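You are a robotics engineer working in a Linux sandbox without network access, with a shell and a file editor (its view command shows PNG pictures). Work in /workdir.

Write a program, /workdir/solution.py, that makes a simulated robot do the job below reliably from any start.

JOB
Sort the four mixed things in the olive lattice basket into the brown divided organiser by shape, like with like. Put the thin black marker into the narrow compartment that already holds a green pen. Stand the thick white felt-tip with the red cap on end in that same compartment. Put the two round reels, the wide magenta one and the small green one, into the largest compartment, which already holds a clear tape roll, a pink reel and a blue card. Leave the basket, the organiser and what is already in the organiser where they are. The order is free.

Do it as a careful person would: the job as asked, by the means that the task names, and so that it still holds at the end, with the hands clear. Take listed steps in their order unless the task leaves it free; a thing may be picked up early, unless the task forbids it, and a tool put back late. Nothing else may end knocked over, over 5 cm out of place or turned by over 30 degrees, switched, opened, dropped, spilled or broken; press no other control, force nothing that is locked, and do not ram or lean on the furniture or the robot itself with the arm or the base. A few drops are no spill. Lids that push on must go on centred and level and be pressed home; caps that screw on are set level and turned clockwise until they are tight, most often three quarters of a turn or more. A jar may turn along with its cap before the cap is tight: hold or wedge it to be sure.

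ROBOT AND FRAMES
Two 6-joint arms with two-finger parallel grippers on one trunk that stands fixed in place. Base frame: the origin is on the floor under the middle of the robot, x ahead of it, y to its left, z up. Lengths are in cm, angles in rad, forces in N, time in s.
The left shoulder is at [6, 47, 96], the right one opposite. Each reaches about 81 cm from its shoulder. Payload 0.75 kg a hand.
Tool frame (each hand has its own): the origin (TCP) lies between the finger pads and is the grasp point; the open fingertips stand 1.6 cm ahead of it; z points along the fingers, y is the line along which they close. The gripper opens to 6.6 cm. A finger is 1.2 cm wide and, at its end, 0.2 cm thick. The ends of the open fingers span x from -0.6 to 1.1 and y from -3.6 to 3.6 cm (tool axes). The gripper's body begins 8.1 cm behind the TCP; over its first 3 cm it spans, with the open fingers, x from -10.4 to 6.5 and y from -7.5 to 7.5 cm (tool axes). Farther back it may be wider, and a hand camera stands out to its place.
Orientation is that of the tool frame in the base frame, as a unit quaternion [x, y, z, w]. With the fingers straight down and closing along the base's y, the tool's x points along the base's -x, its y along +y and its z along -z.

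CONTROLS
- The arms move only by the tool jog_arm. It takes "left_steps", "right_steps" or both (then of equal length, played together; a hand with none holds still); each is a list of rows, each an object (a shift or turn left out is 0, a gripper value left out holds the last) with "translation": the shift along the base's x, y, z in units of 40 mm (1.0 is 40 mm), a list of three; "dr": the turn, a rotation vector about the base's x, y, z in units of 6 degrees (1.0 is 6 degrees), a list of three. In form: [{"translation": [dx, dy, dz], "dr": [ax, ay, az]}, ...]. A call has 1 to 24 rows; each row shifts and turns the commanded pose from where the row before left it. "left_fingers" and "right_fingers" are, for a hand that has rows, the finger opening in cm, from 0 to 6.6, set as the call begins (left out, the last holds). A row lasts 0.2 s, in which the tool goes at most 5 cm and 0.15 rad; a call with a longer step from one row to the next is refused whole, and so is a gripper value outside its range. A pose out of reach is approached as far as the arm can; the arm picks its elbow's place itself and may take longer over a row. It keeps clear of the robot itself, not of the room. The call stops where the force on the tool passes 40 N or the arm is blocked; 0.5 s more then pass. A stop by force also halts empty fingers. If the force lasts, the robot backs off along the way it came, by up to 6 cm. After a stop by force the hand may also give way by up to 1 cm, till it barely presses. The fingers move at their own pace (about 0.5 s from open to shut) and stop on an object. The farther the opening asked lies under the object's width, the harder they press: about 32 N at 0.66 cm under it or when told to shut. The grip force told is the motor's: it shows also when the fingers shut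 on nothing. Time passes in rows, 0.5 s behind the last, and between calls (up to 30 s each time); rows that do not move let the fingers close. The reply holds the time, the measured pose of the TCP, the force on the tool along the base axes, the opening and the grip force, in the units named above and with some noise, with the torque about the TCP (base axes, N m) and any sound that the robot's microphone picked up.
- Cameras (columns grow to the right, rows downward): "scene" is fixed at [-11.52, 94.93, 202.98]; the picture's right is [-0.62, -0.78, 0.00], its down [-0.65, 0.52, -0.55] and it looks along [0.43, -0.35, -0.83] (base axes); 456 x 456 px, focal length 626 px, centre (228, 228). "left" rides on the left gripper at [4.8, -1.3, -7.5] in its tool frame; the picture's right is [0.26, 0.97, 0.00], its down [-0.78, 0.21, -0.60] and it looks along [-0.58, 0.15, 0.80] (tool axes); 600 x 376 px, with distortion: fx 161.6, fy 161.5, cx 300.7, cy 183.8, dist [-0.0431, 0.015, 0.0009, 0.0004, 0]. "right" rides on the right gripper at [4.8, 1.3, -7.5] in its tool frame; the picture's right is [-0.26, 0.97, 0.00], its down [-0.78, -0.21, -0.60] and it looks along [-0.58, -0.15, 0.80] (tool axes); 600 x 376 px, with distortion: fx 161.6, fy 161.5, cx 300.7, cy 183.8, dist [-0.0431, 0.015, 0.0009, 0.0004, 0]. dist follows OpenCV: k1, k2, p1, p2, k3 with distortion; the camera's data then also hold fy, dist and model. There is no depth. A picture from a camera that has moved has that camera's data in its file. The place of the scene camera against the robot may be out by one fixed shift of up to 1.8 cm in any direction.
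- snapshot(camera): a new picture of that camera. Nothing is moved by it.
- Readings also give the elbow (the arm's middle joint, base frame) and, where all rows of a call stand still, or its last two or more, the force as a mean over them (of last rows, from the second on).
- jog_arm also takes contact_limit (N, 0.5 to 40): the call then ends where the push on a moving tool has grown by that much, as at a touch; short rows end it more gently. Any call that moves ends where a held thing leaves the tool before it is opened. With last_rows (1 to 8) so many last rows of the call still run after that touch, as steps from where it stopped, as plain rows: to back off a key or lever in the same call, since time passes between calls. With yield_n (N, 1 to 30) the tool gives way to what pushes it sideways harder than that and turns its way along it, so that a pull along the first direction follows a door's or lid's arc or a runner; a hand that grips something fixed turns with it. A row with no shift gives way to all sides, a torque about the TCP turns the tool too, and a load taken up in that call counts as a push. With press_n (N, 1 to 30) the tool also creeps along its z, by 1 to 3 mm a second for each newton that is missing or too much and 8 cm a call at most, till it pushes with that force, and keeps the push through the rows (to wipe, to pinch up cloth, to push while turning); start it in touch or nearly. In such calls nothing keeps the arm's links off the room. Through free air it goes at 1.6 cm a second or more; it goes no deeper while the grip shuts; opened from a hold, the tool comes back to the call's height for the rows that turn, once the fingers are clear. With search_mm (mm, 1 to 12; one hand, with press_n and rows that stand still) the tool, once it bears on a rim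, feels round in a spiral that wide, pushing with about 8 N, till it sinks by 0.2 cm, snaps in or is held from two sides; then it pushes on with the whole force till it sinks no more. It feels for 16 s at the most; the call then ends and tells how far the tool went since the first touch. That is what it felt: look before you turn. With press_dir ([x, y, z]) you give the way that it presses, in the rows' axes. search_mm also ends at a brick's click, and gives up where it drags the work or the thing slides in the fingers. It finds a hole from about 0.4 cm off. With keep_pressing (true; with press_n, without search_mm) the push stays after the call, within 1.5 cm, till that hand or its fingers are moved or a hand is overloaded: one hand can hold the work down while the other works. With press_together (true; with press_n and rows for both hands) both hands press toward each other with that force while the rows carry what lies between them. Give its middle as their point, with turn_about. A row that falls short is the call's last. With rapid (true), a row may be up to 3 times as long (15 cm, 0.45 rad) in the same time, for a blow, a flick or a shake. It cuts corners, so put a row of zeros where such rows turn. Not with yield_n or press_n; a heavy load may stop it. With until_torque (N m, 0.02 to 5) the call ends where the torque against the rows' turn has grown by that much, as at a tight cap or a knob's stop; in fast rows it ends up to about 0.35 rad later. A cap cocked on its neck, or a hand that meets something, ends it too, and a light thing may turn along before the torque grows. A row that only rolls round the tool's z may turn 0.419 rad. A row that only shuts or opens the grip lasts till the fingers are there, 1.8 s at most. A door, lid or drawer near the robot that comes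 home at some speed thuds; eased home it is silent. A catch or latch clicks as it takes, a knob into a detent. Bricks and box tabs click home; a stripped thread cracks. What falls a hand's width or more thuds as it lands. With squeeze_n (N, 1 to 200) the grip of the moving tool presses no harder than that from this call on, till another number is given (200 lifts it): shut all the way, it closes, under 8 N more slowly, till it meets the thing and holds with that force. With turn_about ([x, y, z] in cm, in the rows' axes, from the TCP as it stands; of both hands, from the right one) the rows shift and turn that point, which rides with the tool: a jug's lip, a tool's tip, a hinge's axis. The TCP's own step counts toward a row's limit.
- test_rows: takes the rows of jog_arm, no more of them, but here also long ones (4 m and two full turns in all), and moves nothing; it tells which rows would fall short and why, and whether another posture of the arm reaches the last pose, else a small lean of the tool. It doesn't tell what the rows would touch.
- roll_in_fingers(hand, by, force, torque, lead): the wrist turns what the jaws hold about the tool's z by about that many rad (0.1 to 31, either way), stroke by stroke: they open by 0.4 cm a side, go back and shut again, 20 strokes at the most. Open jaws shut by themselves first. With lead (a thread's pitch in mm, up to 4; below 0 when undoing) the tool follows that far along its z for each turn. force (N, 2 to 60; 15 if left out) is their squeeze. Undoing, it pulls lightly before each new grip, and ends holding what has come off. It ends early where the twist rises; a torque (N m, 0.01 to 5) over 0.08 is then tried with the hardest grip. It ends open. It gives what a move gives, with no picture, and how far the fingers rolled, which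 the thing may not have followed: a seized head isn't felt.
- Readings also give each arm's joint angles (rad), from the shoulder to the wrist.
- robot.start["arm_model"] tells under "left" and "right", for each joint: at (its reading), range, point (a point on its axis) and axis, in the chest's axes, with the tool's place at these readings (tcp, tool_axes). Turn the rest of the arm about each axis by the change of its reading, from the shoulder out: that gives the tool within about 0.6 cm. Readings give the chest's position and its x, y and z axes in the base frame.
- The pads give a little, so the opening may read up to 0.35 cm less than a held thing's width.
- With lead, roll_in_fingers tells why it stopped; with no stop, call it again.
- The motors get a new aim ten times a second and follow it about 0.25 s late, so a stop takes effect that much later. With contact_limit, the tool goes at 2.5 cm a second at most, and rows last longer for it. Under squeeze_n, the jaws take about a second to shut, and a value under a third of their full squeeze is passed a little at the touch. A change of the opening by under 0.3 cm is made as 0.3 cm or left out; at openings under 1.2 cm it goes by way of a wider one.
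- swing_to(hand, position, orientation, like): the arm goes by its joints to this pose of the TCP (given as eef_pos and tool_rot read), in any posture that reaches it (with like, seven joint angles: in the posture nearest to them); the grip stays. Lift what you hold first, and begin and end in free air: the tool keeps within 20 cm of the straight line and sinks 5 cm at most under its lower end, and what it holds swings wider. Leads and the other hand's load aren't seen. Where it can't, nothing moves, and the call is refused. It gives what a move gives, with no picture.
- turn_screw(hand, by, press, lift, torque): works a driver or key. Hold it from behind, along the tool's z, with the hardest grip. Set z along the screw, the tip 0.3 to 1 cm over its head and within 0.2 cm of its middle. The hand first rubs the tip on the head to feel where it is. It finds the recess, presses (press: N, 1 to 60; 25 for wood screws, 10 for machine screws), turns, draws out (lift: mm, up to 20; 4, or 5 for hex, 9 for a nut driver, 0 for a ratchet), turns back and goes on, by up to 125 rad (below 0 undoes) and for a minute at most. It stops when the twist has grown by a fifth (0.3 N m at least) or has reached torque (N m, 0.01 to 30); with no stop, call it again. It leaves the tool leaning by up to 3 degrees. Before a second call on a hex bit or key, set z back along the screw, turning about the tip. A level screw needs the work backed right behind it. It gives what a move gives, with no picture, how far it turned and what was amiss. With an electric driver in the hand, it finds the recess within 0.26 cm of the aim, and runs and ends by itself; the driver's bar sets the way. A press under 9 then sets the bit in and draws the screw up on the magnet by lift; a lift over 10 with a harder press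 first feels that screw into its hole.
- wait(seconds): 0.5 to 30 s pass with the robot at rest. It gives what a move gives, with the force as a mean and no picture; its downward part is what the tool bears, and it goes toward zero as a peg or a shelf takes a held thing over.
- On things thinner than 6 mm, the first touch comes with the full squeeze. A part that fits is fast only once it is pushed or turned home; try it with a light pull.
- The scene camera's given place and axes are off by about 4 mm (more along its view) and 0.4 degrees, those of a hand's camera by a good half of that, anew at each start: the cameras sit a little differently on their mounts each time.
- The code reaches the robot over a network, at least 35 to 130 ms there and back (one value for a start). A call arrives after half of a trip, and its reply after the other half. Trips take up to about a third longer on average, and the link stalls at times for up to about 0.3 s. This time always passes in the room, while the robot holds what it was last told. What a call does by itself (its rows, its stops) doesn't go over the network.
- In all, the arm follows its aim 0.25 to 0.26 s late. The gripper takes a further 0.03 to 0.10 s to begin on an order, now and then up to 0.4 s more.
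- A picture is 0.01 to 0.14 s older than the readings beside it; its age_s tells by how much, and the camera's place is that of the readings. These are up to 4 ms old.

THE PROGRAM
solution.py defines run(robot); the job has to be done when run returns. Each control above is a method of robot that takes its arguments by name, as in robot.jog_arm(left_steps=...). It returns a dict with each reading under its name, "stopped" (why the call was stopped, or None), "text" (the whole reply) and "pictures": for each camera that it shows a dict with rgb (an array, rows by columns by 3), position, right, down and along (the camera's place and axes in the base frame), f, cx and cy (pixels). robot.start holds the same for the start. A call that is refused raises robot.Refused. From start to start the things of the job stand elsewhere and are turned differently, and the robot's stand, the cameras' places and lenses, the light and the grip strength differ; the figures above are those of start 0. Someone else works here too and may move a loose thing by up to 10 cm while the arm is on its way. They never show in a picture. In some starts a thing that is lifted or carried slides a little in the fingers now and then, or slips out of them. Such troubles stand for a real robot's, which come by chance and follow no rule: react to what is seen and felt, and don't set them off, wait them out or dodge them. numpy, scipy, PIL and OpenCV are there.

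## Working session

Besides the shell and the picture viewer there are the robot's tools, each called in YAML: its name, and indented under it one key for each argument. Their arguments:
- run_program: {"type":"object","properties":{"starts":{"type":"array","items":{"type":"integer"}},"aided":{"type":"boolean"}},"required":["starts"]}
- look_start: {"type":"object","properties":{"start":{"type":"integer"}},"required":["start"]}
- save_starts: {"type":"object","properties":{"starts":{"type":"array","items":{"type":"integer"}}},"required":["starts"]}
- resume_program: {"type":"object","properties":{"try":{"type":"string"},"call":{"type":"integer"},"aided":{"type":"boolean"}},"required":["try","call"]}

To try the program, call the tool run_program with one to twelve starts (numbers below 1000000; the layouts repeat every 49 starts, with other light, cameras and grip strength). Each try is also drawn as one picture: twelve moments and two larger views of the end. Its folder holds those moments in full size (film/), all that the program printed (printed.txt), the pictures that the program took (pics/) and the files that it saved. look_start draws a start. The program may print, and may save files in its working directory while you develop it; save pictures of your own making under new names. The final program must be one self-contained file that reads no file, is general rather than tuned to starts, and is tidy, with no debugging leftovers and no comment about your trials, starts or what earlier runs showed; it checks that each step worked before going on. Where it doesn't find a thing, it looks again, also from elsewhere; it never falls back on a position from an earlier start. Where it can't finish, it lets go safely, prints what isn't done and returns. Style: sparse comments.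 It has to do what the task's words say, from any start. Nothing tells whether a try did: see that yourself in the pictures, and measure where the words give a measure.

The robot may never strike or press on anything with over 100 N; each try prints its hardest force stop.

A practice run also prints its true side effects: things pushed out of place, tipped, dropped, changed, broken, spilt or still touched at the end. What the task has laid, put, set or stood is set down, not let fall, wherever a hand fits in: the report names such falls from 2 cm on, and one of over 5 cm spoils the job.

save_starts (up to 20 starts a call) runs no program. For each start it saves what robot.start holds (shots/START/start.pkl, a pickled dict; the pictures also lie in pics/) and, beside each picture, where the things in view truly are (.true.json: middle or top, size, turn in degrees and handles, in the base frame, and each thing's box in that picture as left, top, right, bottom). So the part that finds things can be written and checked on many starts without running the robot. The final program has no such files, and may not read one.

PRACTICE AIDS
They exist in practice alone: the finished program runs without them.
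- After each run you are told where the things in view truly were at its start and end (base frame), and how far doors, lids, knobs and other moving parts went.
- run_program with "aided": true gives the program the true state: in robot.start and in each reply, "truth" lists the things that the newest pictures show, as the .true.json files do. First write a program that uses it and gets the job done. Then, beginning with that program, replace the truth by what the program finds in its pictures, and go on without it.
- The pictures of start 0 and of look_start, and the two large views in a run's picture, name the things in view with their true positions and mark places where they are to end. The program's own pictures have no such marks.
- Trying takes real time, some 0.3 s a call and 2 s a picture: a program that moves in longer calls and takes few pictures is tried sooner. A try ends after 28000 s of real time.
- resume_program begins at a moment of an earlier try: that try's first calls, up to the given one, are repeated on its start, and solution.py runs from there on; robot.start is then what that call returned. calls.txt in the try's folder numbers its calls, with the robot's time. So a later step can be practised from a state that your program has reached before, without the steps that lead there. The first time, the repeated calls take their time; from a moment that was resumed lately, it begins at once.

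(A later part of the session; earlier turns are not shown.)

View /workdir/runs/024_start180/film.png

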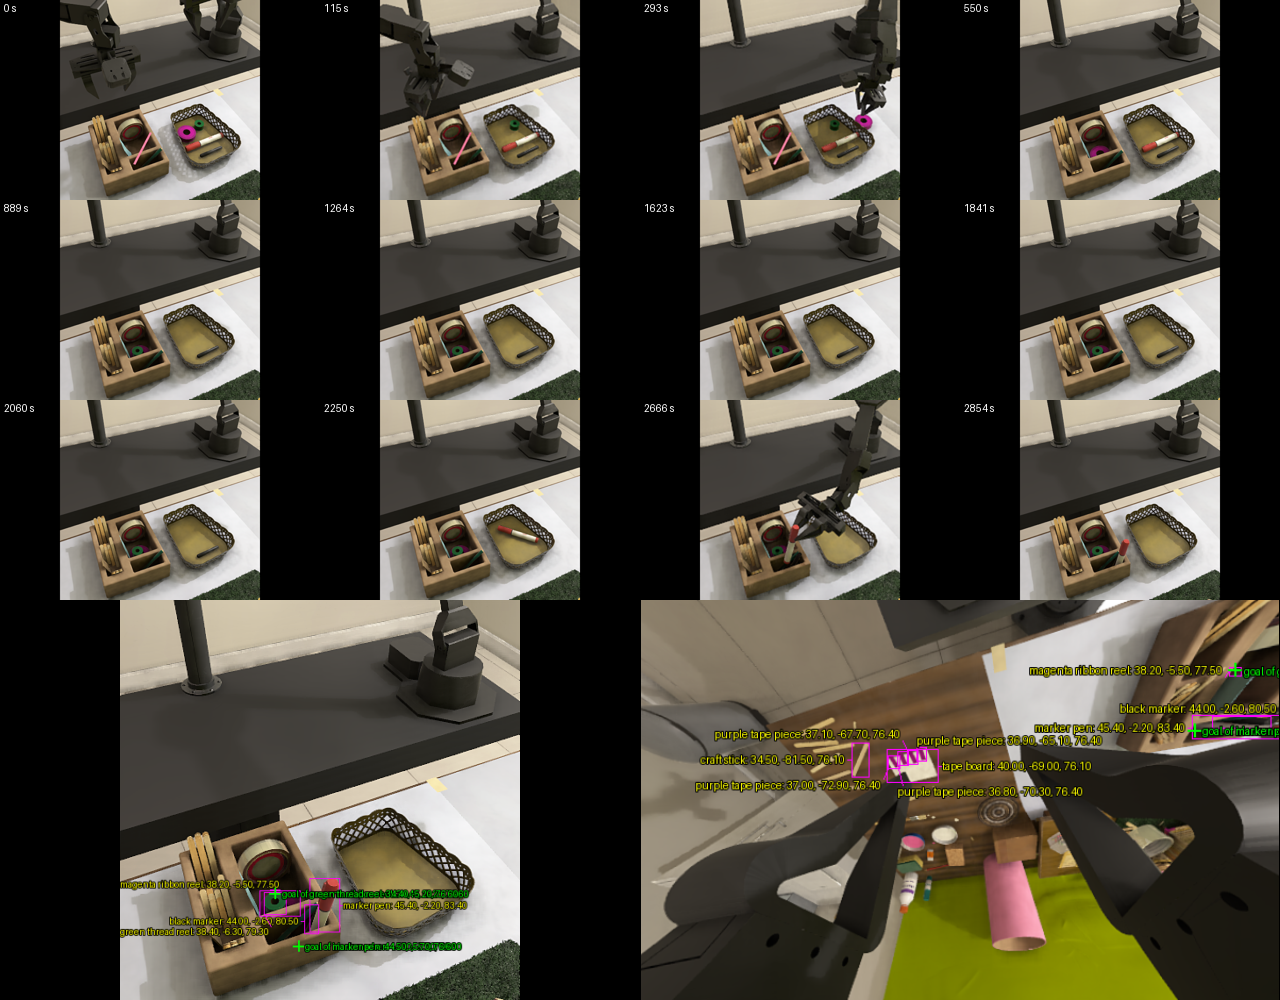

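```bash
cd /workdir && cut -c1-230 runs/024_start180/debug.txt | sed -n 1,215p
```

```text
    0 c1 VIEW 1 scene 
    0 c1    find_container organiser True [0.98, 0.56, 0.38, 0.36] [33.96 -4.8  76.  ]   4.3s
    0 c1    find_container basket True [0.75, 0.45, 0.6, 0.55] [40.11 15.55 76.  ]   0.9s
   16 c5 TRAVEL right [33.84 -4.84 95.  ] z [ 0.  0. -1.] q [ 0.99  0.55  1.15 -0.    1.45 -0.  ] left [-0.03 -0.03  0.02]
   16 c6 VIEW 2 right [33.92 -4.86 94.97]
   16 c6    track organiser True [0.97] [33.74 -4.65 76.  ]  off [-0.48 -0.1  -0.06  2.49 -1.52  0.52] 0.2s
   29 c9 TRAVEL left [40.02 15.74 95.  ] z [ 0. -0. -1.] q [-0.74  0.4   1.4  -0.    1.36  0.  ] left [ 0.13 -0.01  0.33]
   29 c10 VIEW 3 left [39.91 15.73 94.66]
   29 c10    track basket False [0.46, 0.67] [40.02 15.74 76.  ]  off [0. 0. 0. 0. 0. 0.] 0.2s
   34 c12 VIEW 4 scene 
   34 c12    find_container basket True [0.74, 0.62, 0.6, 0.43] [40.01 15.84 76.  ]   1.4s
   41 c13 TRAVEL left [40.01 15.84 95.  ] z [ 0. -0. -1.] q [-0.74  0.38  1.41  0.01  1.35  0.  ] left [-0.01  0.01 -0.08]
   41 c14 VIEW 5 left [40.05 15.81 95.07]
   41 c14    track basket False [0.49, 0.66] [40.01 15.84 76.  ]  off [0. 0. 0. 0. 0. 0.] 0.3s
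   41 c14    find_container basket True [0.91, 0.57, 0.6, 0.43] [38.38 13.17 76.  ]  off [-0.06  0.48  0.21  0.65 -0.17 -0.89] 1.9s
   41 c14 STATE sort_one
   45 c15 TRAVEL left [38.38 13.17 95.  ] z [ 0. -0. -1.] q [-0.81  0.4   1.36 -0.01  1.37  0.01] left [-0.07 -0.    0.02]
   45 c16 VIEW 6 left [38.49 13.15 94.96]
   45 c16    track basket True [0.87, 0.87] [38.74 13.39 76.  ]  off [-0.39  0.32  0.14  1.62 -0.29 -0.88] 0.3s
   45 c16    find_thing magenta reel True ['c0.82', 1.0] [35.65  9.67 77.1 ] err [-1.05 -1.83  0.  ] tilt 0.0/0 off [-0.52  0.35  0.15  1.77 -0.3  -0.93] 0.1s
   45 c16    track magenta reel True [1.0] [35.65  9.72 77.1 ] err [-1.05 -1.78  0.  ] tilt 0.0/0 off [-0.6   0.36  0.14  1.93 -0.26 -0.99] 0.1s
   45 c16    find_thing green reel True ['c0.83', 0.95] [34.24 15.32 77.3 ] err [-1.26 -1.68 -0.  ] tilt 0.0/0 off [-0.62  0.35  0.13  1.96 -0.14 -1.02] 0.1s
   45 c16    find_thing white felt-tip True ['c0.90/0.10', 0.8, 0.96, 0.25, 0.27] [40.74 13.38 77.2 ] err [-1.26 -1.62 -0.  ] tilt 0.0/0 off [-0.71  0.34  0.1   2.09 -0.14 -0.95] 0.4s
   45 c16    find_thing black marker True ['c0.57/0.44/0.40/0.39', 0.94, 0.79, None, 0.75] [44.39 13.46 76.83] err [-1.61 -1.54  0.03] tilt 0.0/0 off [-0.82  0.34  0.1   2.09 -0.18 -0.64] 0.3s
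   45 c16 GRIP magenta reel 5.5 left [33.85 10.54 78.71] z [-0.12 -0.21 -0.97] 3.05 14.0s
   64 c17 TRAVEL left [33.85 10.54 85.71] z [-0.12 -0.21 -0.97] q [-0.8   0.45  1.66 -0.33  0.98  1.45] left [-0.03 -0.03  0.15]
   66 c18    fingers 3.05 -> 3.01
   66 c18    reach z 85.7 left [ 0.16 -0.03  0.31] rot 0.5 n 0 lag [-1 10 -1  7  0 -1] F 3 q3 1.66
   66 c19 VIEW 7 left [33.78 10.45 85.39]
   66 c19    track magenta reel True [0.95] [35.49 10.01 77.11] err [-1.21 -1.49  0.01] tilt 0.0/0 off [-1.92  0.52 -0.27  1.95  0.36 -0.34] 0.1s
   66 c19    track basket True [0.97] [38.67 13.59 76.  ]  off [-1.99  0.52 -0.22  2.17  0.34  0.32] 0.1s
   66 c19    track green reel True [0.93] [34.27 15.75 77.29] err [-1.23 -1.25 -0.01] tilt 0.0/0 off [-2.01  0.61 -0.39  2.29  0.84  0.94] 0.1s
   66 c19    track white felt-tip True [0.78, 0.96] [40.69 13.75 77.2 ] err [-1.31 -1.25 -0.  ] tilt 0.0/0 off [-2.    0.61 -0.37  2.23  0.79  1.01] 0.2s
   68 c20    reach z 81.7 left [ 0.09  0.21 -0.22] rot 0.1 n 1 lag [-6  6 -9  8  6 -6] F 7 q3 1.71
   68 c21 VIEW 8 left [33.71 10.62 81.93]
   68 c21    track magenta reel True [0.87, 0.98] [35.74 10.38 77.12] err [-0.96 -1.12  0.02] tilt 0.0/0 off [-2.14  0.78 -0.4   2.49  0.78  0.85] 0.2s
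   73 c25    reach z 80.1 left [-0.27 -0.12  0.03] rot 0.7 n 4 lag [ 0 13  3  2  8 -1] F 13 q3 1.71
   77 c28    reach z 78.7 left [ 0.16 -0.12  0.09] rot 0.3 n 3 lag [-1 10  6  3  0  2] F 13 q3 1.73
   79 c29    fingers 0.00 -> 1.96
   81 c30    reach z 85.7 left [ 0.22 -0.37  1.23] rot 1.6 n 1 lag [ 0 44 11  6 -3 -2] F 10 q3 1.69
   81 c31    MOVED olive lattice basket [-0.7 -1.9  0. ]
   81 c31 VIEW 9 left [33.93 11.42 84.48]
   81 c31    held True 0.94 ['0.94/0.11', '0.97/0.12'] was [0.47 1.9  1.44] [-0.25 -0.   -0.97] now [0.43 1.92 1.34] [-0.24 -0.01 -0.97] w 1.96 err [-0.98 -0.83  0.13] tilt 0.8/1
   81 c31 TAKEN magenta reel
   81 c31 STATE stow
   81 c31 PLAN cost 4.8 tilt 23 z [-0.28  0.28 -0.92] [[-2.0, 0.3, 11.2], [-1.9, 0.3, 8.9], [-1.4, 0.5, 7.1], [-2.0, -0.7, 4.4]]
   89 c33 TRAVEL left [35.29 -6.44 88.93] z [ 0.28 -0.27 -0.92] q [-1.07  0.72  1.09  0.1   0.94 -0.93] left [0.17 0.05 0.33]
   89 c34 VIEW 10 left [35.14 -6.48 88.57]
   89 c34    held True 0.67 ['0.70/0.03', '0.85/0.43'] was [0.43 1.92 1.34] [-0.24 -0.01 -0.97] now [0.43 1.92 1.34] [-0.24 -0.01 -0.97] w 1.96 err [-1.58 -0.46 -0.4 ] tilt 12.3/14
   89 c34    track organiser False [0.48, None] [33.71 -4.61 76.  ]  off [-2.14  0.78 -0.4   2.49  0.78  0.85] 0.1s
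   89 c34 DESCEND False
   89 c35 VIEW 11 left [35.12 -6.48 88.54]
   89 c35    held True 0.67 ['0.69/0.02', '0.84/0.43'] was [0.43 1.92 1.34] [-0.24 -0.01 -0.97] now [0.43 1.92 1.34] [-0.24 -0.01 -0.97] w 1.96 err [-1.59 -0.46 -0.42] tilt 12.3/14
   89 c35    track organiser False [0.41, None] [33.71 -4.61 76.  ]  off [-2.14  0.78 -0.4   2.49  0.78  0.85] 0.2s
   89 c35    find_container organiser False [None, None, None, 0.33] [33.71 -4.61 76.  ]  off [-2.14  0.78 -0.4   2.49  0.78  0.85] 5.2s
  103 c38 VIEW 12 scene 
  103 c38    find_container organiser True [0.98, 0.47, 0.34, 0.37] [33.74 -4.62 76.  ]   6.0s
  116 c40 TRAVEL right [33.74 -4.62 95.  ] z [ 0.  0. -1.] q [ 1.    0.56  1.13 -0.04  1.48 -0.01] left [-0.1   0.08  0.33]
  116 c41 VIEW 13 right [33.91 -4.77 94.71]
  116 c41    track organiser True [0.98] [33.76 -4.62 76.01]  off [-0.44 -0.04 -0.04  2.56 -1.6   0.42] 0.2s
  116 c41 PLAN cost 4.8 tilt 23 z [-0.28  0.28 -0.92] [[-2.0, 0.3, 11.2], [-1.9, 0.3, 8.9], [-1.4, 0.5, 7.1], [-2.0, -0.7, 4.4]]
  132 c45 TRAVEL left [35.34 -6.45 88.94] z [ 0.28 -0.27 -0.92] q [-1.07  0.72  1.08  0.11  0.95 -0.94] left [ 0.03 -0.09  0.54]
  132 c46 VIEW 14 left [35.28 -6.36 88.35]
  132 c46    held True 0.67 ['0.68/0.03', '0.77/0.23'] was [0.43 1.92 1.34] [-0.24 -0.01 -0.97] now [0.43 1.92 1.34] [-0.24 -0.01 -0.97] w 1.96 err [-1.54 -0.42 -0.3 ] tilt 11.8/14
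  132 c46    track organiser False [0.47, None] [33.76 -4.62 76.01]  off [-2.14  0.78 -0.4   2.49  0.78  0.85] 0.2s
  132 c46 DESCEND False
  132 c47 VIEW 15 left [35.28 -6.38 88.36]
  132 c47    held True 0.68 ['0.70/0.03', '0.76/0.22'] was [0.43 1.92 1.34] [-0.24 -0.01 -0.97] now [0.43 1.92 1.34] [-0.24 -0.01 -0.97] w 1.96 err [-1.54 -0.33 -0.39] tilt 11.8/14
  132 c47    track organiser False [0.46, None] [33.76 -4.62 76.01]  off [-2.14  0.78 -0.4   2.49  0.78  0.85] 0.2s
  132 c47    find_container organiser False [None, 0.32, None, 0.17] [33.76 -4.62 76.01]  off [-2.14  0.78 -0.4   2.49  0.78  0.85] 5.3s
  146 c50 VIEW 16 scene 
  146 c50    find_container organiser True [0.98, 0.47, 0.38, 0.34] [33.77 -4.61 76.  ]   5.7s
  159 c52 TRAVEL right [33.77 -4.61 95.  ] z [ 0.  0. -1.] q [ 1.    0.56  1.13 -0.04  1.5   0.  ] left [0.13 0.01 0.36]
  159 c53 VIEW 17 right [33.65 -4.69 94.64]
  159 c53    track organiser True [0.97] [33.75 -4.62 75.99]  off [-0.47 -0.1  -0.09  2.54 -1.71  0.3 ] 0.2s
  159 c53 PLAN cost 4.8 tilt 23 z [-0.28  0.28 -0.92] [[-2.0, 0.3, 11.2], [-1.9, 0.3, 8.9], [-1.4, 0.5, 7.1], [-2.0, -0.7, 4.4]]
  175 c57 TRAVEL left [35.33 -6.45 88.91] z [ 0.28 -0.27 -0.92] q [-1.07  0.73  1.08  0.11  0.96 -0.94] left [0.13 0.03 0.48]
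  175 c58 VIEW 18 left [35.19 -6.5  88.41]
  175 c58    held True 0.68 ['0.70/0.03', '0.76/0.22'] was [0.43 1.92 1.34] [-0.24 -0.01 -0.97] now [0.43 1.92 1.34] [-0.24 -0.01 -0.97] w 1.96 err [-1.63 -0.46 -0.34] tilt 11.8/14
  175 c58    track organiser False [0.49, None] [33.75 -4.62 75.99]  off [-2.14  0.78 -0.4   2.49  0.78  0.85] 0.2s
  175 c58 DESCEND False
  175 c59 VIEW 19 left [35.18 -6.51 88.41]
  175 c59    held True 0.68 ['0.70/0.02', '0.75/0.22'] was [0.43 1.92 1.34] [-0.24 -0.01 -0.97] now [0.43 1.92 1.34] [-0.24 -0.01 -0.97] w 1.96 err [-1.64 -0.47 -0.34] tilt 11.8/14
  175 c59    track organiser False [0.38, None] [33.75 -4.62 75.99]  off [-2.14  0.78 -0.4   2.49  0.78  0.85] 0.1s
  175 c59    find_container organiser False [None, None, 0.18, 0.18] [33.75 -4.62 75.99]  off [-2.14  0.78 -0.4   2.49  0.78  0.85] 5.6s
  189 c62 VIEW 20 scene 
  189 c62    find_container organiser True [0.98, 0.37, 0.48, 0.54] [33.78 -4.62 76.  ]   6.2s
  202 c64 TRAVEL right [33.78 -4.62 95.  ] z [ 0.  0. -1.] q [ 1.    0.56  1.13 -0.04  1.48 -0.01] left [-0.11  0.01  0.29]
  202 c65 VIEW 21 right [33.94 -4.68 94.72]
  202 c65    track organiser True [0.97] [33.8  -4.62 76.01]  off [-0.48 -0.06 -0.05  2.65 -1.58  0.24] 0.2s
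  202 c65 PLAN cost 4.8 tilt 23 z [-0.28  0.28 -0.92] [[-2.0, 0.3, 11.2], [-1.9, 0.3, 8.9], [-1.4, 0.5, 7.1], [-2.0, -0.7, 4.4]]
  218 c69 TRAVEL left [35.36 -6.45 88.94] z [ 0.28 -0.27 -0.92] q [-1.07  0.73  1.08  0.11  0.95 -0.94] left [-0.06 -0.02  0.55]
  218 c70 VIEW 22 left [35.41 -6.41 88.36]
  218 c70    held True 0.73 ['0.73/0.03', '0.80/0.22'] was [0.43 1.92 1.34] [-0.24 -0.01 -0.97] now [0.4  1.91 1.34] [-0.23 -0.   -0.97] w 1.96 err [-1.57 -0.37 -0.36] tilt 12.3/14
  218 c70    track organiser False [0.5, None] [33.8  -4.62 76.01]  off [-2.14  0.78 -0.4   2.49  0.78  0.85] 0.2s
  218 c70 DESCEND False
  218 c71 VIEW 23 left [35.41 -6.41 88.36]
  218 c71    held True 0.73 ['0.73/0.01', '0.80/0.21'] was [0.4  1.91 1.34] [-0.23 -0.   -0.97] now [0.4  1.92 1.33] [-0.22  0.01 -0.98] w 1.96 err [-1.57 -0.37 -0.36] tilt 13.0/14
  218 c71    track organiser False [0.5, None] [33.8  -4.62 76.01]  off [-2.14  0.78 -0.4   2.49  0.78  0.85] 0.2s
  218 c71    find_container organiser False [None, None, None, None] [33.8  -4.62 76.01]  off [-2.14  0.78 -0.4   2.49  0.78  0.85] 5.3s
  232 c74 VIEW 24 scene 
  232 c74    find_container organiser True [0.99, 0.47, 0.37, 0.34] [33.79 -4.61 76.  ]   5.9s
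  245 c76 TRAVEL right [33.79 -4.61 95.  ] z [ 0.  0. -1.] q [ 1.    0.56  1.13 -0.04  1.49 -0.  ] left [ 0.23 -0.08  0.22]
  245 c77 VIEW 25 right [33.59 -4.63 94.8 ]
  245 c77    track organiser True [0.98] [33.78 -4.61 76.  ]  off [-0.5  -0.03 -0.04  2.56 -1.59  0.22] 0.2s
  245 c77 LAYBY 4.8 [35.27 25.85 78.42] 3.9s
  261 c80 TRAVEL left [35.27 25.85 82.42] z [-0.1  -0.2  -0.98] q [-0.47  0.29  2.06 -0.35  0.79  1.77] left [-0.09  0.19  0.21]
  261 c81 VIEW 26 left [35.43 25.57 82.2 ]
  261 c81    held True 0.83 ['0.83/0.19', '0.89/0.35'] was [0.4  1.92 1.33] [-0.22  0.01 -0.98] now [0.21 1.97 1.31] [-0.24  0.01 -0.97] w 1.96 err [-0.47 -0.96  0.19] tilt 1.0/1
  261 c81    track organiser False [0.14, None] [33.78 -4.61 76.  ]  off [-2.14  0.78 -0.4   2.49  0.78  0.85] 0.1s
  263 c82    reach z 79.7 left [ 0.03 -0.15  0.06] rot 0.4 n 1 lag [-4 10 -6  7 -2 -2] F 4 q3 2.08
  264 c83    reach z 78.3 left [ 0.03 -0.14  0.02] rot 0.6 n 1 lag [  1  13 -10  13   7 -10] F 5 q3 2.08
  264 c83 STATE let_go
  266 c84    fingers 2.81 -> 2.86
  268 c86    reach z 79.2 left [-0.05  0.04  0.01] rot 2.8 n 2 lag [  0  13 -11   3  -4   0] F 4 q3 2.03
  268 c87 VIEW 27 left [35.45 25.85 79.22]
  268 c87 LET GO [ -2.05 -30.42   1.61] ['0.15/0.02']
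  270 c88    reach z 83.3 left [ 0.13  0.01 -0.11] rot 0.4 n 1 lag [ 3 40 -9 -5 -1  7] F 15 q3 2.06
  270 c88 STATE sort_one
  275 c89 TRAVEL left [36.93 24.96 95.  ] z [ 0. -0. -1.] q [-0.58  0.11  1.8  -0.04  1.21 -0.02] left [0.1 0.  0.2]
  277 c90    fingers 6.60 -> 6.55
  277 c91 VIEW 28 left [36.88 24.98 94.82]
  277 c91    track basket True [0.49, 0.97] [37.77 12.   76.  ]  off [-1.88  0.89 -0.31  4.57  1.47  0.37] 0.2s
  277 c91    find_thing magenta reel True ['c0.82', 0.98] [36.03 25.43 76.79] err [-1.37 -0.27 -0.01] tilt 0.0/0 off [-2.01  0.81 -0.71  4.9   2.48  0.16] 0.1s
  277 c91    track magenta reel True [0.99] [35.97 25.58 76.79] err [-1.43 -0.12 -0.01] tilt 0.0/0 off [-2.07  0.77 -0.93  5.09  3.03  0.06] 0.1s
  277 c91    track green reel True [0.95] [33.3  14.33 77.29] err [-1.6  -1.37 -0.01] tilt 0.0/0 off [-2.28  0.98 -1.    3.9   2.45 -1.05] 0.1s
  277 c91    track white felt-tip True [0.86, None] [40.01 12.77 77.2 ] err [-1.59 -1.03 -0.  ] tilt 0.0/0 off [-2.39  1.01 -0.99  3.87  2.34 -0.72] 0.1s
  277 c91    track black marker True [0.99] [43.75 12.84 76.83] err [-1.85 -1.26  0.03] tilt 0.0/0 off [-2.41  1.02 -0.97  3.82  2.32 -0.69] 0.1s
  277 c91 GRIP magenta reel 5.5 left [33.86 24.87 78.39] z [-0.06 -0.24 -0.97] 3.05 7.4s
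  289 c92 TRAVEL left [33.86 24.87 85.39] z [-0.06 -0.24 -0.97] q [-0.49  0.16  2.13 -0.41  0.76  1.54] left [-0.16  0.12 -0.14]
  291 c93    fingers 3.05 -> 3.06
  291 c93    reach z 85.4 left [-0.15  0.03  0.05] rot 0.6 n 0 lag [-1 12 -5  6 -4 -2] F 4 q3 2.13
  291 c94 VIEW 29 left [34.09 24.77 85.36]
  291 c94    track magenta reel True [0.95] [35.77 24.59 76.78] err [-1.63 -1.11 -0.02] tilt 0.0/0 off [-3.02  0.32 -0.71  3.9   3.63 -1.31] 0.1s
  291 c94    track basket True [0.52, 0.77] [36.78 11.71 76.02]  off [-3.08  0.35 -0.74  4.05  3.53 -1.31] 0.2s
  291 c94    track white felt-tip None [None] [39.42 13.23 77.2 ] err [-2.18 -0.57 -0.  ] tilt 0.0/0 off [-3.08  0.35 -0.74  4.05  3.53 -1.31] 0.0s
  293 c95    reach z 81.4 left [ 0.12 -0.02  0.02] rot 0.5 n 1 lag [-1  9 -7  1  3  8] F 7 q3 2.15
  293 c96 VIEW 30 left [33.92 24.92 81.36]
  293 c96    track magenta reel True [0.88, 0.9] [35.97 24.63 76.78] err [-1.43 -1.07 -0.02] tilt 0.0/0 off [-3.26  0.08 -0.45  4.48  3.35 -0.78] 0.2s
  297 c99    reach z 79.8 left [-0.06  0.12 -0.04] rot 0.3 n 3 lag [-1 13  4  0 -9  1] F 9 q3 2.14
  299 c101    reach z 78.4 left [-0.53  0.34 -0.95] rot 1.3 n 1 lag [-1 15 -3  0  1  3] F 11 q3 2.14
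  299 c101 take TROUBLE the fingers did not get down round the magenta reel
  299 c101 PRINT Note: the fingers did not get down round the magenta reel.
  302 c102    reach z 85.3 left [-0.03 -0.06 -0.05] rot 0.4 n 1 lag [-1 41  6  0 -6  8] F 11 q3 2.10
  302 c102 STATE sort_one
  306 c103 TRAVEL left [35.97 24.63 95.  ] z [ 0. -0. -1.] q [-0.58  0.1   1.82 -0.08  1.16  0.01] left [ 0.04 -0.14  0.14]
  308 c104    fingers 6.60 -> 6.55
  308 c105 VIEW 31 left [35.97 24.73 94.88]
  308 c105    track basket True [1.0] [36.7  11.8  76.02]  off [-3.29  0.26 -0.34  4.82  3.22 -1.11] 0.1s
  308 c105    track magenta reel True [0.94] [36.03 24.66 76.78] err [-1.57 -0.84 -0.02] tilt 0.1/0 off [-3.39  0.15 -0.24  5.34  2.24  0.13] 0.1s
  308 c105    track green reel True [1.0] [32.71 14.77 77.29] err [-2.19 -0.93 -0.01] tilt 0.0/0 off [-3.43  0.13 -0.26  5.33  2.32  0.25] 0.1s
  308 c105    track white felt-tip True [0.73, None] [39.57 13.17 77.2 ] err [-2.03 -0.63 -0.  ] tilt 0.0/0 off [-3.42  0.14 -0.24  5.32  2.32  0.19] 0.1s
  308 c105    track black marker True [0.98] [43.34 13.13 76.83] err [-2.26 -0.97  0.03] tilt 0.0/0 off [-3.37  0.16 -0.2   5.29  2.3  -0.1 ] 0.1s
  308 c105 GRIP magenta reel 5.4 left [34.1  25.06 78.38] z [-0.06 -0.24 -0.97] 3.05 7.3s
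  320 c106 TRAVEL left [34.1  25.06 85.38] z [-0.06 -0.24 -0.97] q [-0.47  0.2   2.11 -0.42  0.76  1.52] left [ 0.07 -0.22  0.85]
  322 c107    fingers 3.05 -> 3.06
  323 c108    reach z 85.4 left [-0.08  0.01 -0.02] rot 2.2 n 1 lag [-2 15  9  0 -7  3] F 12 q3 2.07
  323 c109 VIEW 32 left [34.33 24.96 85.4 ]
  323 c109    track magenta reel True [0.98] [35.95 24.69 76.78] err [-1.65 -0.81 -0.02] tilt 0.1/0 off [-3.42 -0.22 -0.    5.46  3.04 -0.43] 0.1s
  323 c109    track basket True [0.46, 0.78] [36.05 11.41 76.02]  off [-3.49 -0.2  -0.03  5.68  2.96 -0.55] 0.2s
  323 c109    track white felt-tip None [None] [38.6  13.16 77.2 ] err [-3.   -0.64 -0.  ] tilt 0.0/0 off [-3.49 -0.2  -0.03  5.68  2.96 -0.55] 0.0s
  325 c110    reach z 81.4 left [ 0.11  0.08 -0.04] rot 0.3 n 1 lag [  3  12 -10   6   1  -5] F 8 q3 2.13
  325 c111 VIEW 33 left [34.13 24.91 81.4 ]
  325 c111    track magenta reel True [0.91] [36.05 24.72 76.77] err [-1.55 -0.78 -0.03] tilt 0.1/0 off [-3.57 -0.32  0.15  5.78  3.03 -0.36] 0.1s
  326 c112    reach z 79.8 left [0.02 0.06 0.02] rot 0.3 n 1 lag [ -1  14 -11   0   4   4] F 7 q3 2.13
  328 c113    reach z 78.4 left [-0.06  0.02 -0.  ] rot 0.4 n 1 lag [ 4 13 -9 -4 -1  6] F 6 q3 2.14
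  330 c114    fingers 0.00 -> 1.98
  333 c115    reach z 85.4 left [-0.01  0.01  0.01] rot 0.3 n 1 lag [ -3  38  11   4 -13   0] F 10 q3 2.10
  333 c116 VIEW 34 left [34.26 24.97 85.37]
  333 c116    held True 0.99 ['0.54/0.18', '0.99/0.41'] was [0.52 1.9  1.53] [-0.25 -0.   -0.97] now [0.2  2.04 1.31] [-0.26  0.03 -0.97] w 1.96 err [-1.59 -0.78  0.26] tilt 1.7/0
  333 c116 TAKEN magenta reel
  333 c116 STATE stow
  333 c116 PLAN cost 4.8 tilt 23 z [-0.28  0.28 -0.92] [[-2.0, 0.3, 11.2], [-1.9, 0.5, 9.0], [-1.6, 0.5, 7.2], [-2.6, -0.6, 4.0]]
  341 c118 TRAVEL left [35.12 -6.53 88.92] z [ 0.28 -0.27 -0.92] q [-1.05  0.74  1.08  0.05  0.92 -0.93] left [ 0.12 -0.06  0.26]
  341 c119 VIEW 35 left [34.97 -6.47 88.62]
  341 c119    held True 0.64 ['0.66/0.06', '0.77/0.20'] was [0.2  2.04 1.31] [-0.26  0.03 -0.97] now [0.2  2.04 1.31] [-0.26  0.03 -0.97] w 1.96 err [-2.01  0.14  0.34] tilt 13.5/15
  341 c119    track organiser True [0.62, None] [33.77 -4.62 76.  ]  off [-3.44 -0.01  0.18  5.99  3.9  -0.85] 0.2s
  346 c123    reach z 88.9 left [-0.11 -0.06 -0.09] rot 1.3 n 4 lag [ 5 23 -1  0  4  5] F 25 q3 1.04
  347 c124    reach z 86.7 left [-0.04 -0.02 -0.04] rot 0.4 n 1 lag [  5  21 -16  -6  10   9] F 8 q3 1.10
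  347 c125 VIEW 36 left [34.99 -6.69 86.66]
  347 c125    held True 0.84 ['0.84/0.18', '0.82/0.20'] was [0.2  2.04 1.31] [-0.26  0.03 -0.97] now [0.38 2.08 1.33] [-0.25  0.04 -0.97] w 1.96 err [-2.11  0.59 -0.19] tilt 14.4/16
  347 c125    track organiser False [0.52, None] [33.77 -4.62 76.  ]  off [-3.44 -0.01  0.18  5.99  3.9  -0.85] 0.2s
  349 c126    reach z 86.8 left [ 0.05  0.04 -0.01] rot 0.4 n 1 lag [ 0 21  0  0  6  0] F 21 q3 1.10
  350 c127    reach z 85.9 left [ 0.04 -0.05  0.08] rot 0.8 n 1 lag [  4  24 -19  -4  10   2] F 8 q3 1.13
  351 c128    reach z 85.0 left [-0.05 -0.05  0.  ] rot 1.3 n 1 lag [  0  24 -18  -4   8  12] F 9 q3 1.16
  351 c129    MOVED pink ribbon [-0.3  0.  -0.1]
  351 c129 VIEW 37 left [34.82 -6.69 84.92]
  351 c129    held True 0.86 ['0.86/0.02', '0.86/0.03'] was [0.38 2.08 1.33] [-0.25  0.04 -0.97] now [0.38 2.09 1.31] [-0.23  0.03 -0.97] w 1.96 err [-2.07  0.55 -0.16] tilt 16.0/18
  351 c129    track organiser False [0.44, 0.47] [33.77 -4.62 76.  ]  off [-3.44 -0.01  0.18  5.99  3.9  -0.85] 0.3s
  351 c129    reach z 84.9 left [-0.04 -0.04  0.05] rot 1.3 n 0 lag [  1  25 -18  -4   6  10] F 9 q3 1.16
  356 c133    reach z 84.0 left [ 0.    0.12 -0.17] rot 0.1 n 4 lag [ 0 22 -1 -3  5  0] F 23 q3 1.14
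  359 c135    reach z 83.1 left [-0.06 -0.09  0.03] rot 0.4 n 2 lag [ 5 24  0 -3  3  2] F 22 q3 1.18
  359 c136    MOVED pink ribbon [ 0.1 -1.1 -2.3]
  359 c136 VIEW 38 left [34.84 -6.07 83.05]
  359 c136    held True 0.89 ['0.89/0.05', '0.89/0.06'] was [0.38 2.09 1.31] [-0.23  0.03 -0.97] now [0.39 2.05 1.27] [-0.22  0.03 -0.98] w 1.96 err [-2.12  0.7  -0.15] tilt 14.7/16
  359 c136    track organiser False [0.55, 0.57] [33.77 -4.62 76.  ]  off [-3.44 -0.01  0.18  5.99  3.9  -0.85] 0.3s
  359 c136    reach z 83.1 left [-0.   -0.09  0.04] rot 0.4 n 0 lag [ 6 23  2 -6  0  5] F 22 q3 1.18
  363 c139    reach z 82.2 left [ 0.04  0.02 -0.07] rot 0.4 n 3 lag [ 5 23 -4 -3  8  5] F 22 q3 1.19
  364 c140    reach z 81.7 left [0.11 0.01 0.02] rot 1.2 n 1 lag [ -6  23 -18   3  12  -1] F 9 q3 1.22
  364 c140 STATE let_go
  366 c141    fingers 2.81 -> 2.75
  367 c142    reach z 82.7 left [-0.   -0.09  0.17] rot 1.6 n 1 lag [ 5 23  3 -1  0  3] F 21 q3 1.18
  367 c143    MOVED organiser big compartment [0.8 0.1 0. ]
  367 c143    MOVED green pen [ 0.8 -0.1  0. ]
  367 c143    MOVED pink ribbon [ 0.7 -0.3 -2.4]
  367 c143    MOVED blue card sheet [-0.6 -0.1  0.1]
  367 c143    MOVED narrow tape roll [0.7 0.1 0. ]
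  367 c143 VIEW 39 left [35.76 -5.63 82.57]
  367 c143 LET GO [-2.11  1.41  4.98] ['0.17/0.13']
  369 c145    reach z 83.1 left [-0.09  0.14 -0.11] rot 0.4 n 2 lag [ 4 46  6 -2 -1  7] F 11 q3 1.16
  370 c146    reach z 84.0 left [-0.14  0.03 -0.27] rot 0.7 n 1 lag [ 5 44  0 -1  3  2] F 12 q3 1.13
  372 c147    reach z 84.9 left [0.02 0.02 0.09] rot 0.9 n 1 lag [ 3 44  4  4 -1  2] F 13 q3 1.11
  373 c148    reach z 85.8 left [-0.04  0.02 -0.12] rot 1.3 n 1 lag [ 3 42  4  6 -1 -2] F 14 q3 1.07
  375 c150    reach z 86.7 left [-0.08  0.13 -0.41] rot 1.8 n 2 lag [ 3 41  0  0  3  2] F 10 q3 1.03
  378 c152    reach z 88.9 left [-0.08 -0.03 -0.26] rot 0.9 n 2 lag [ 1 57  0 -1  4  0] F 10 q3 1.04
```

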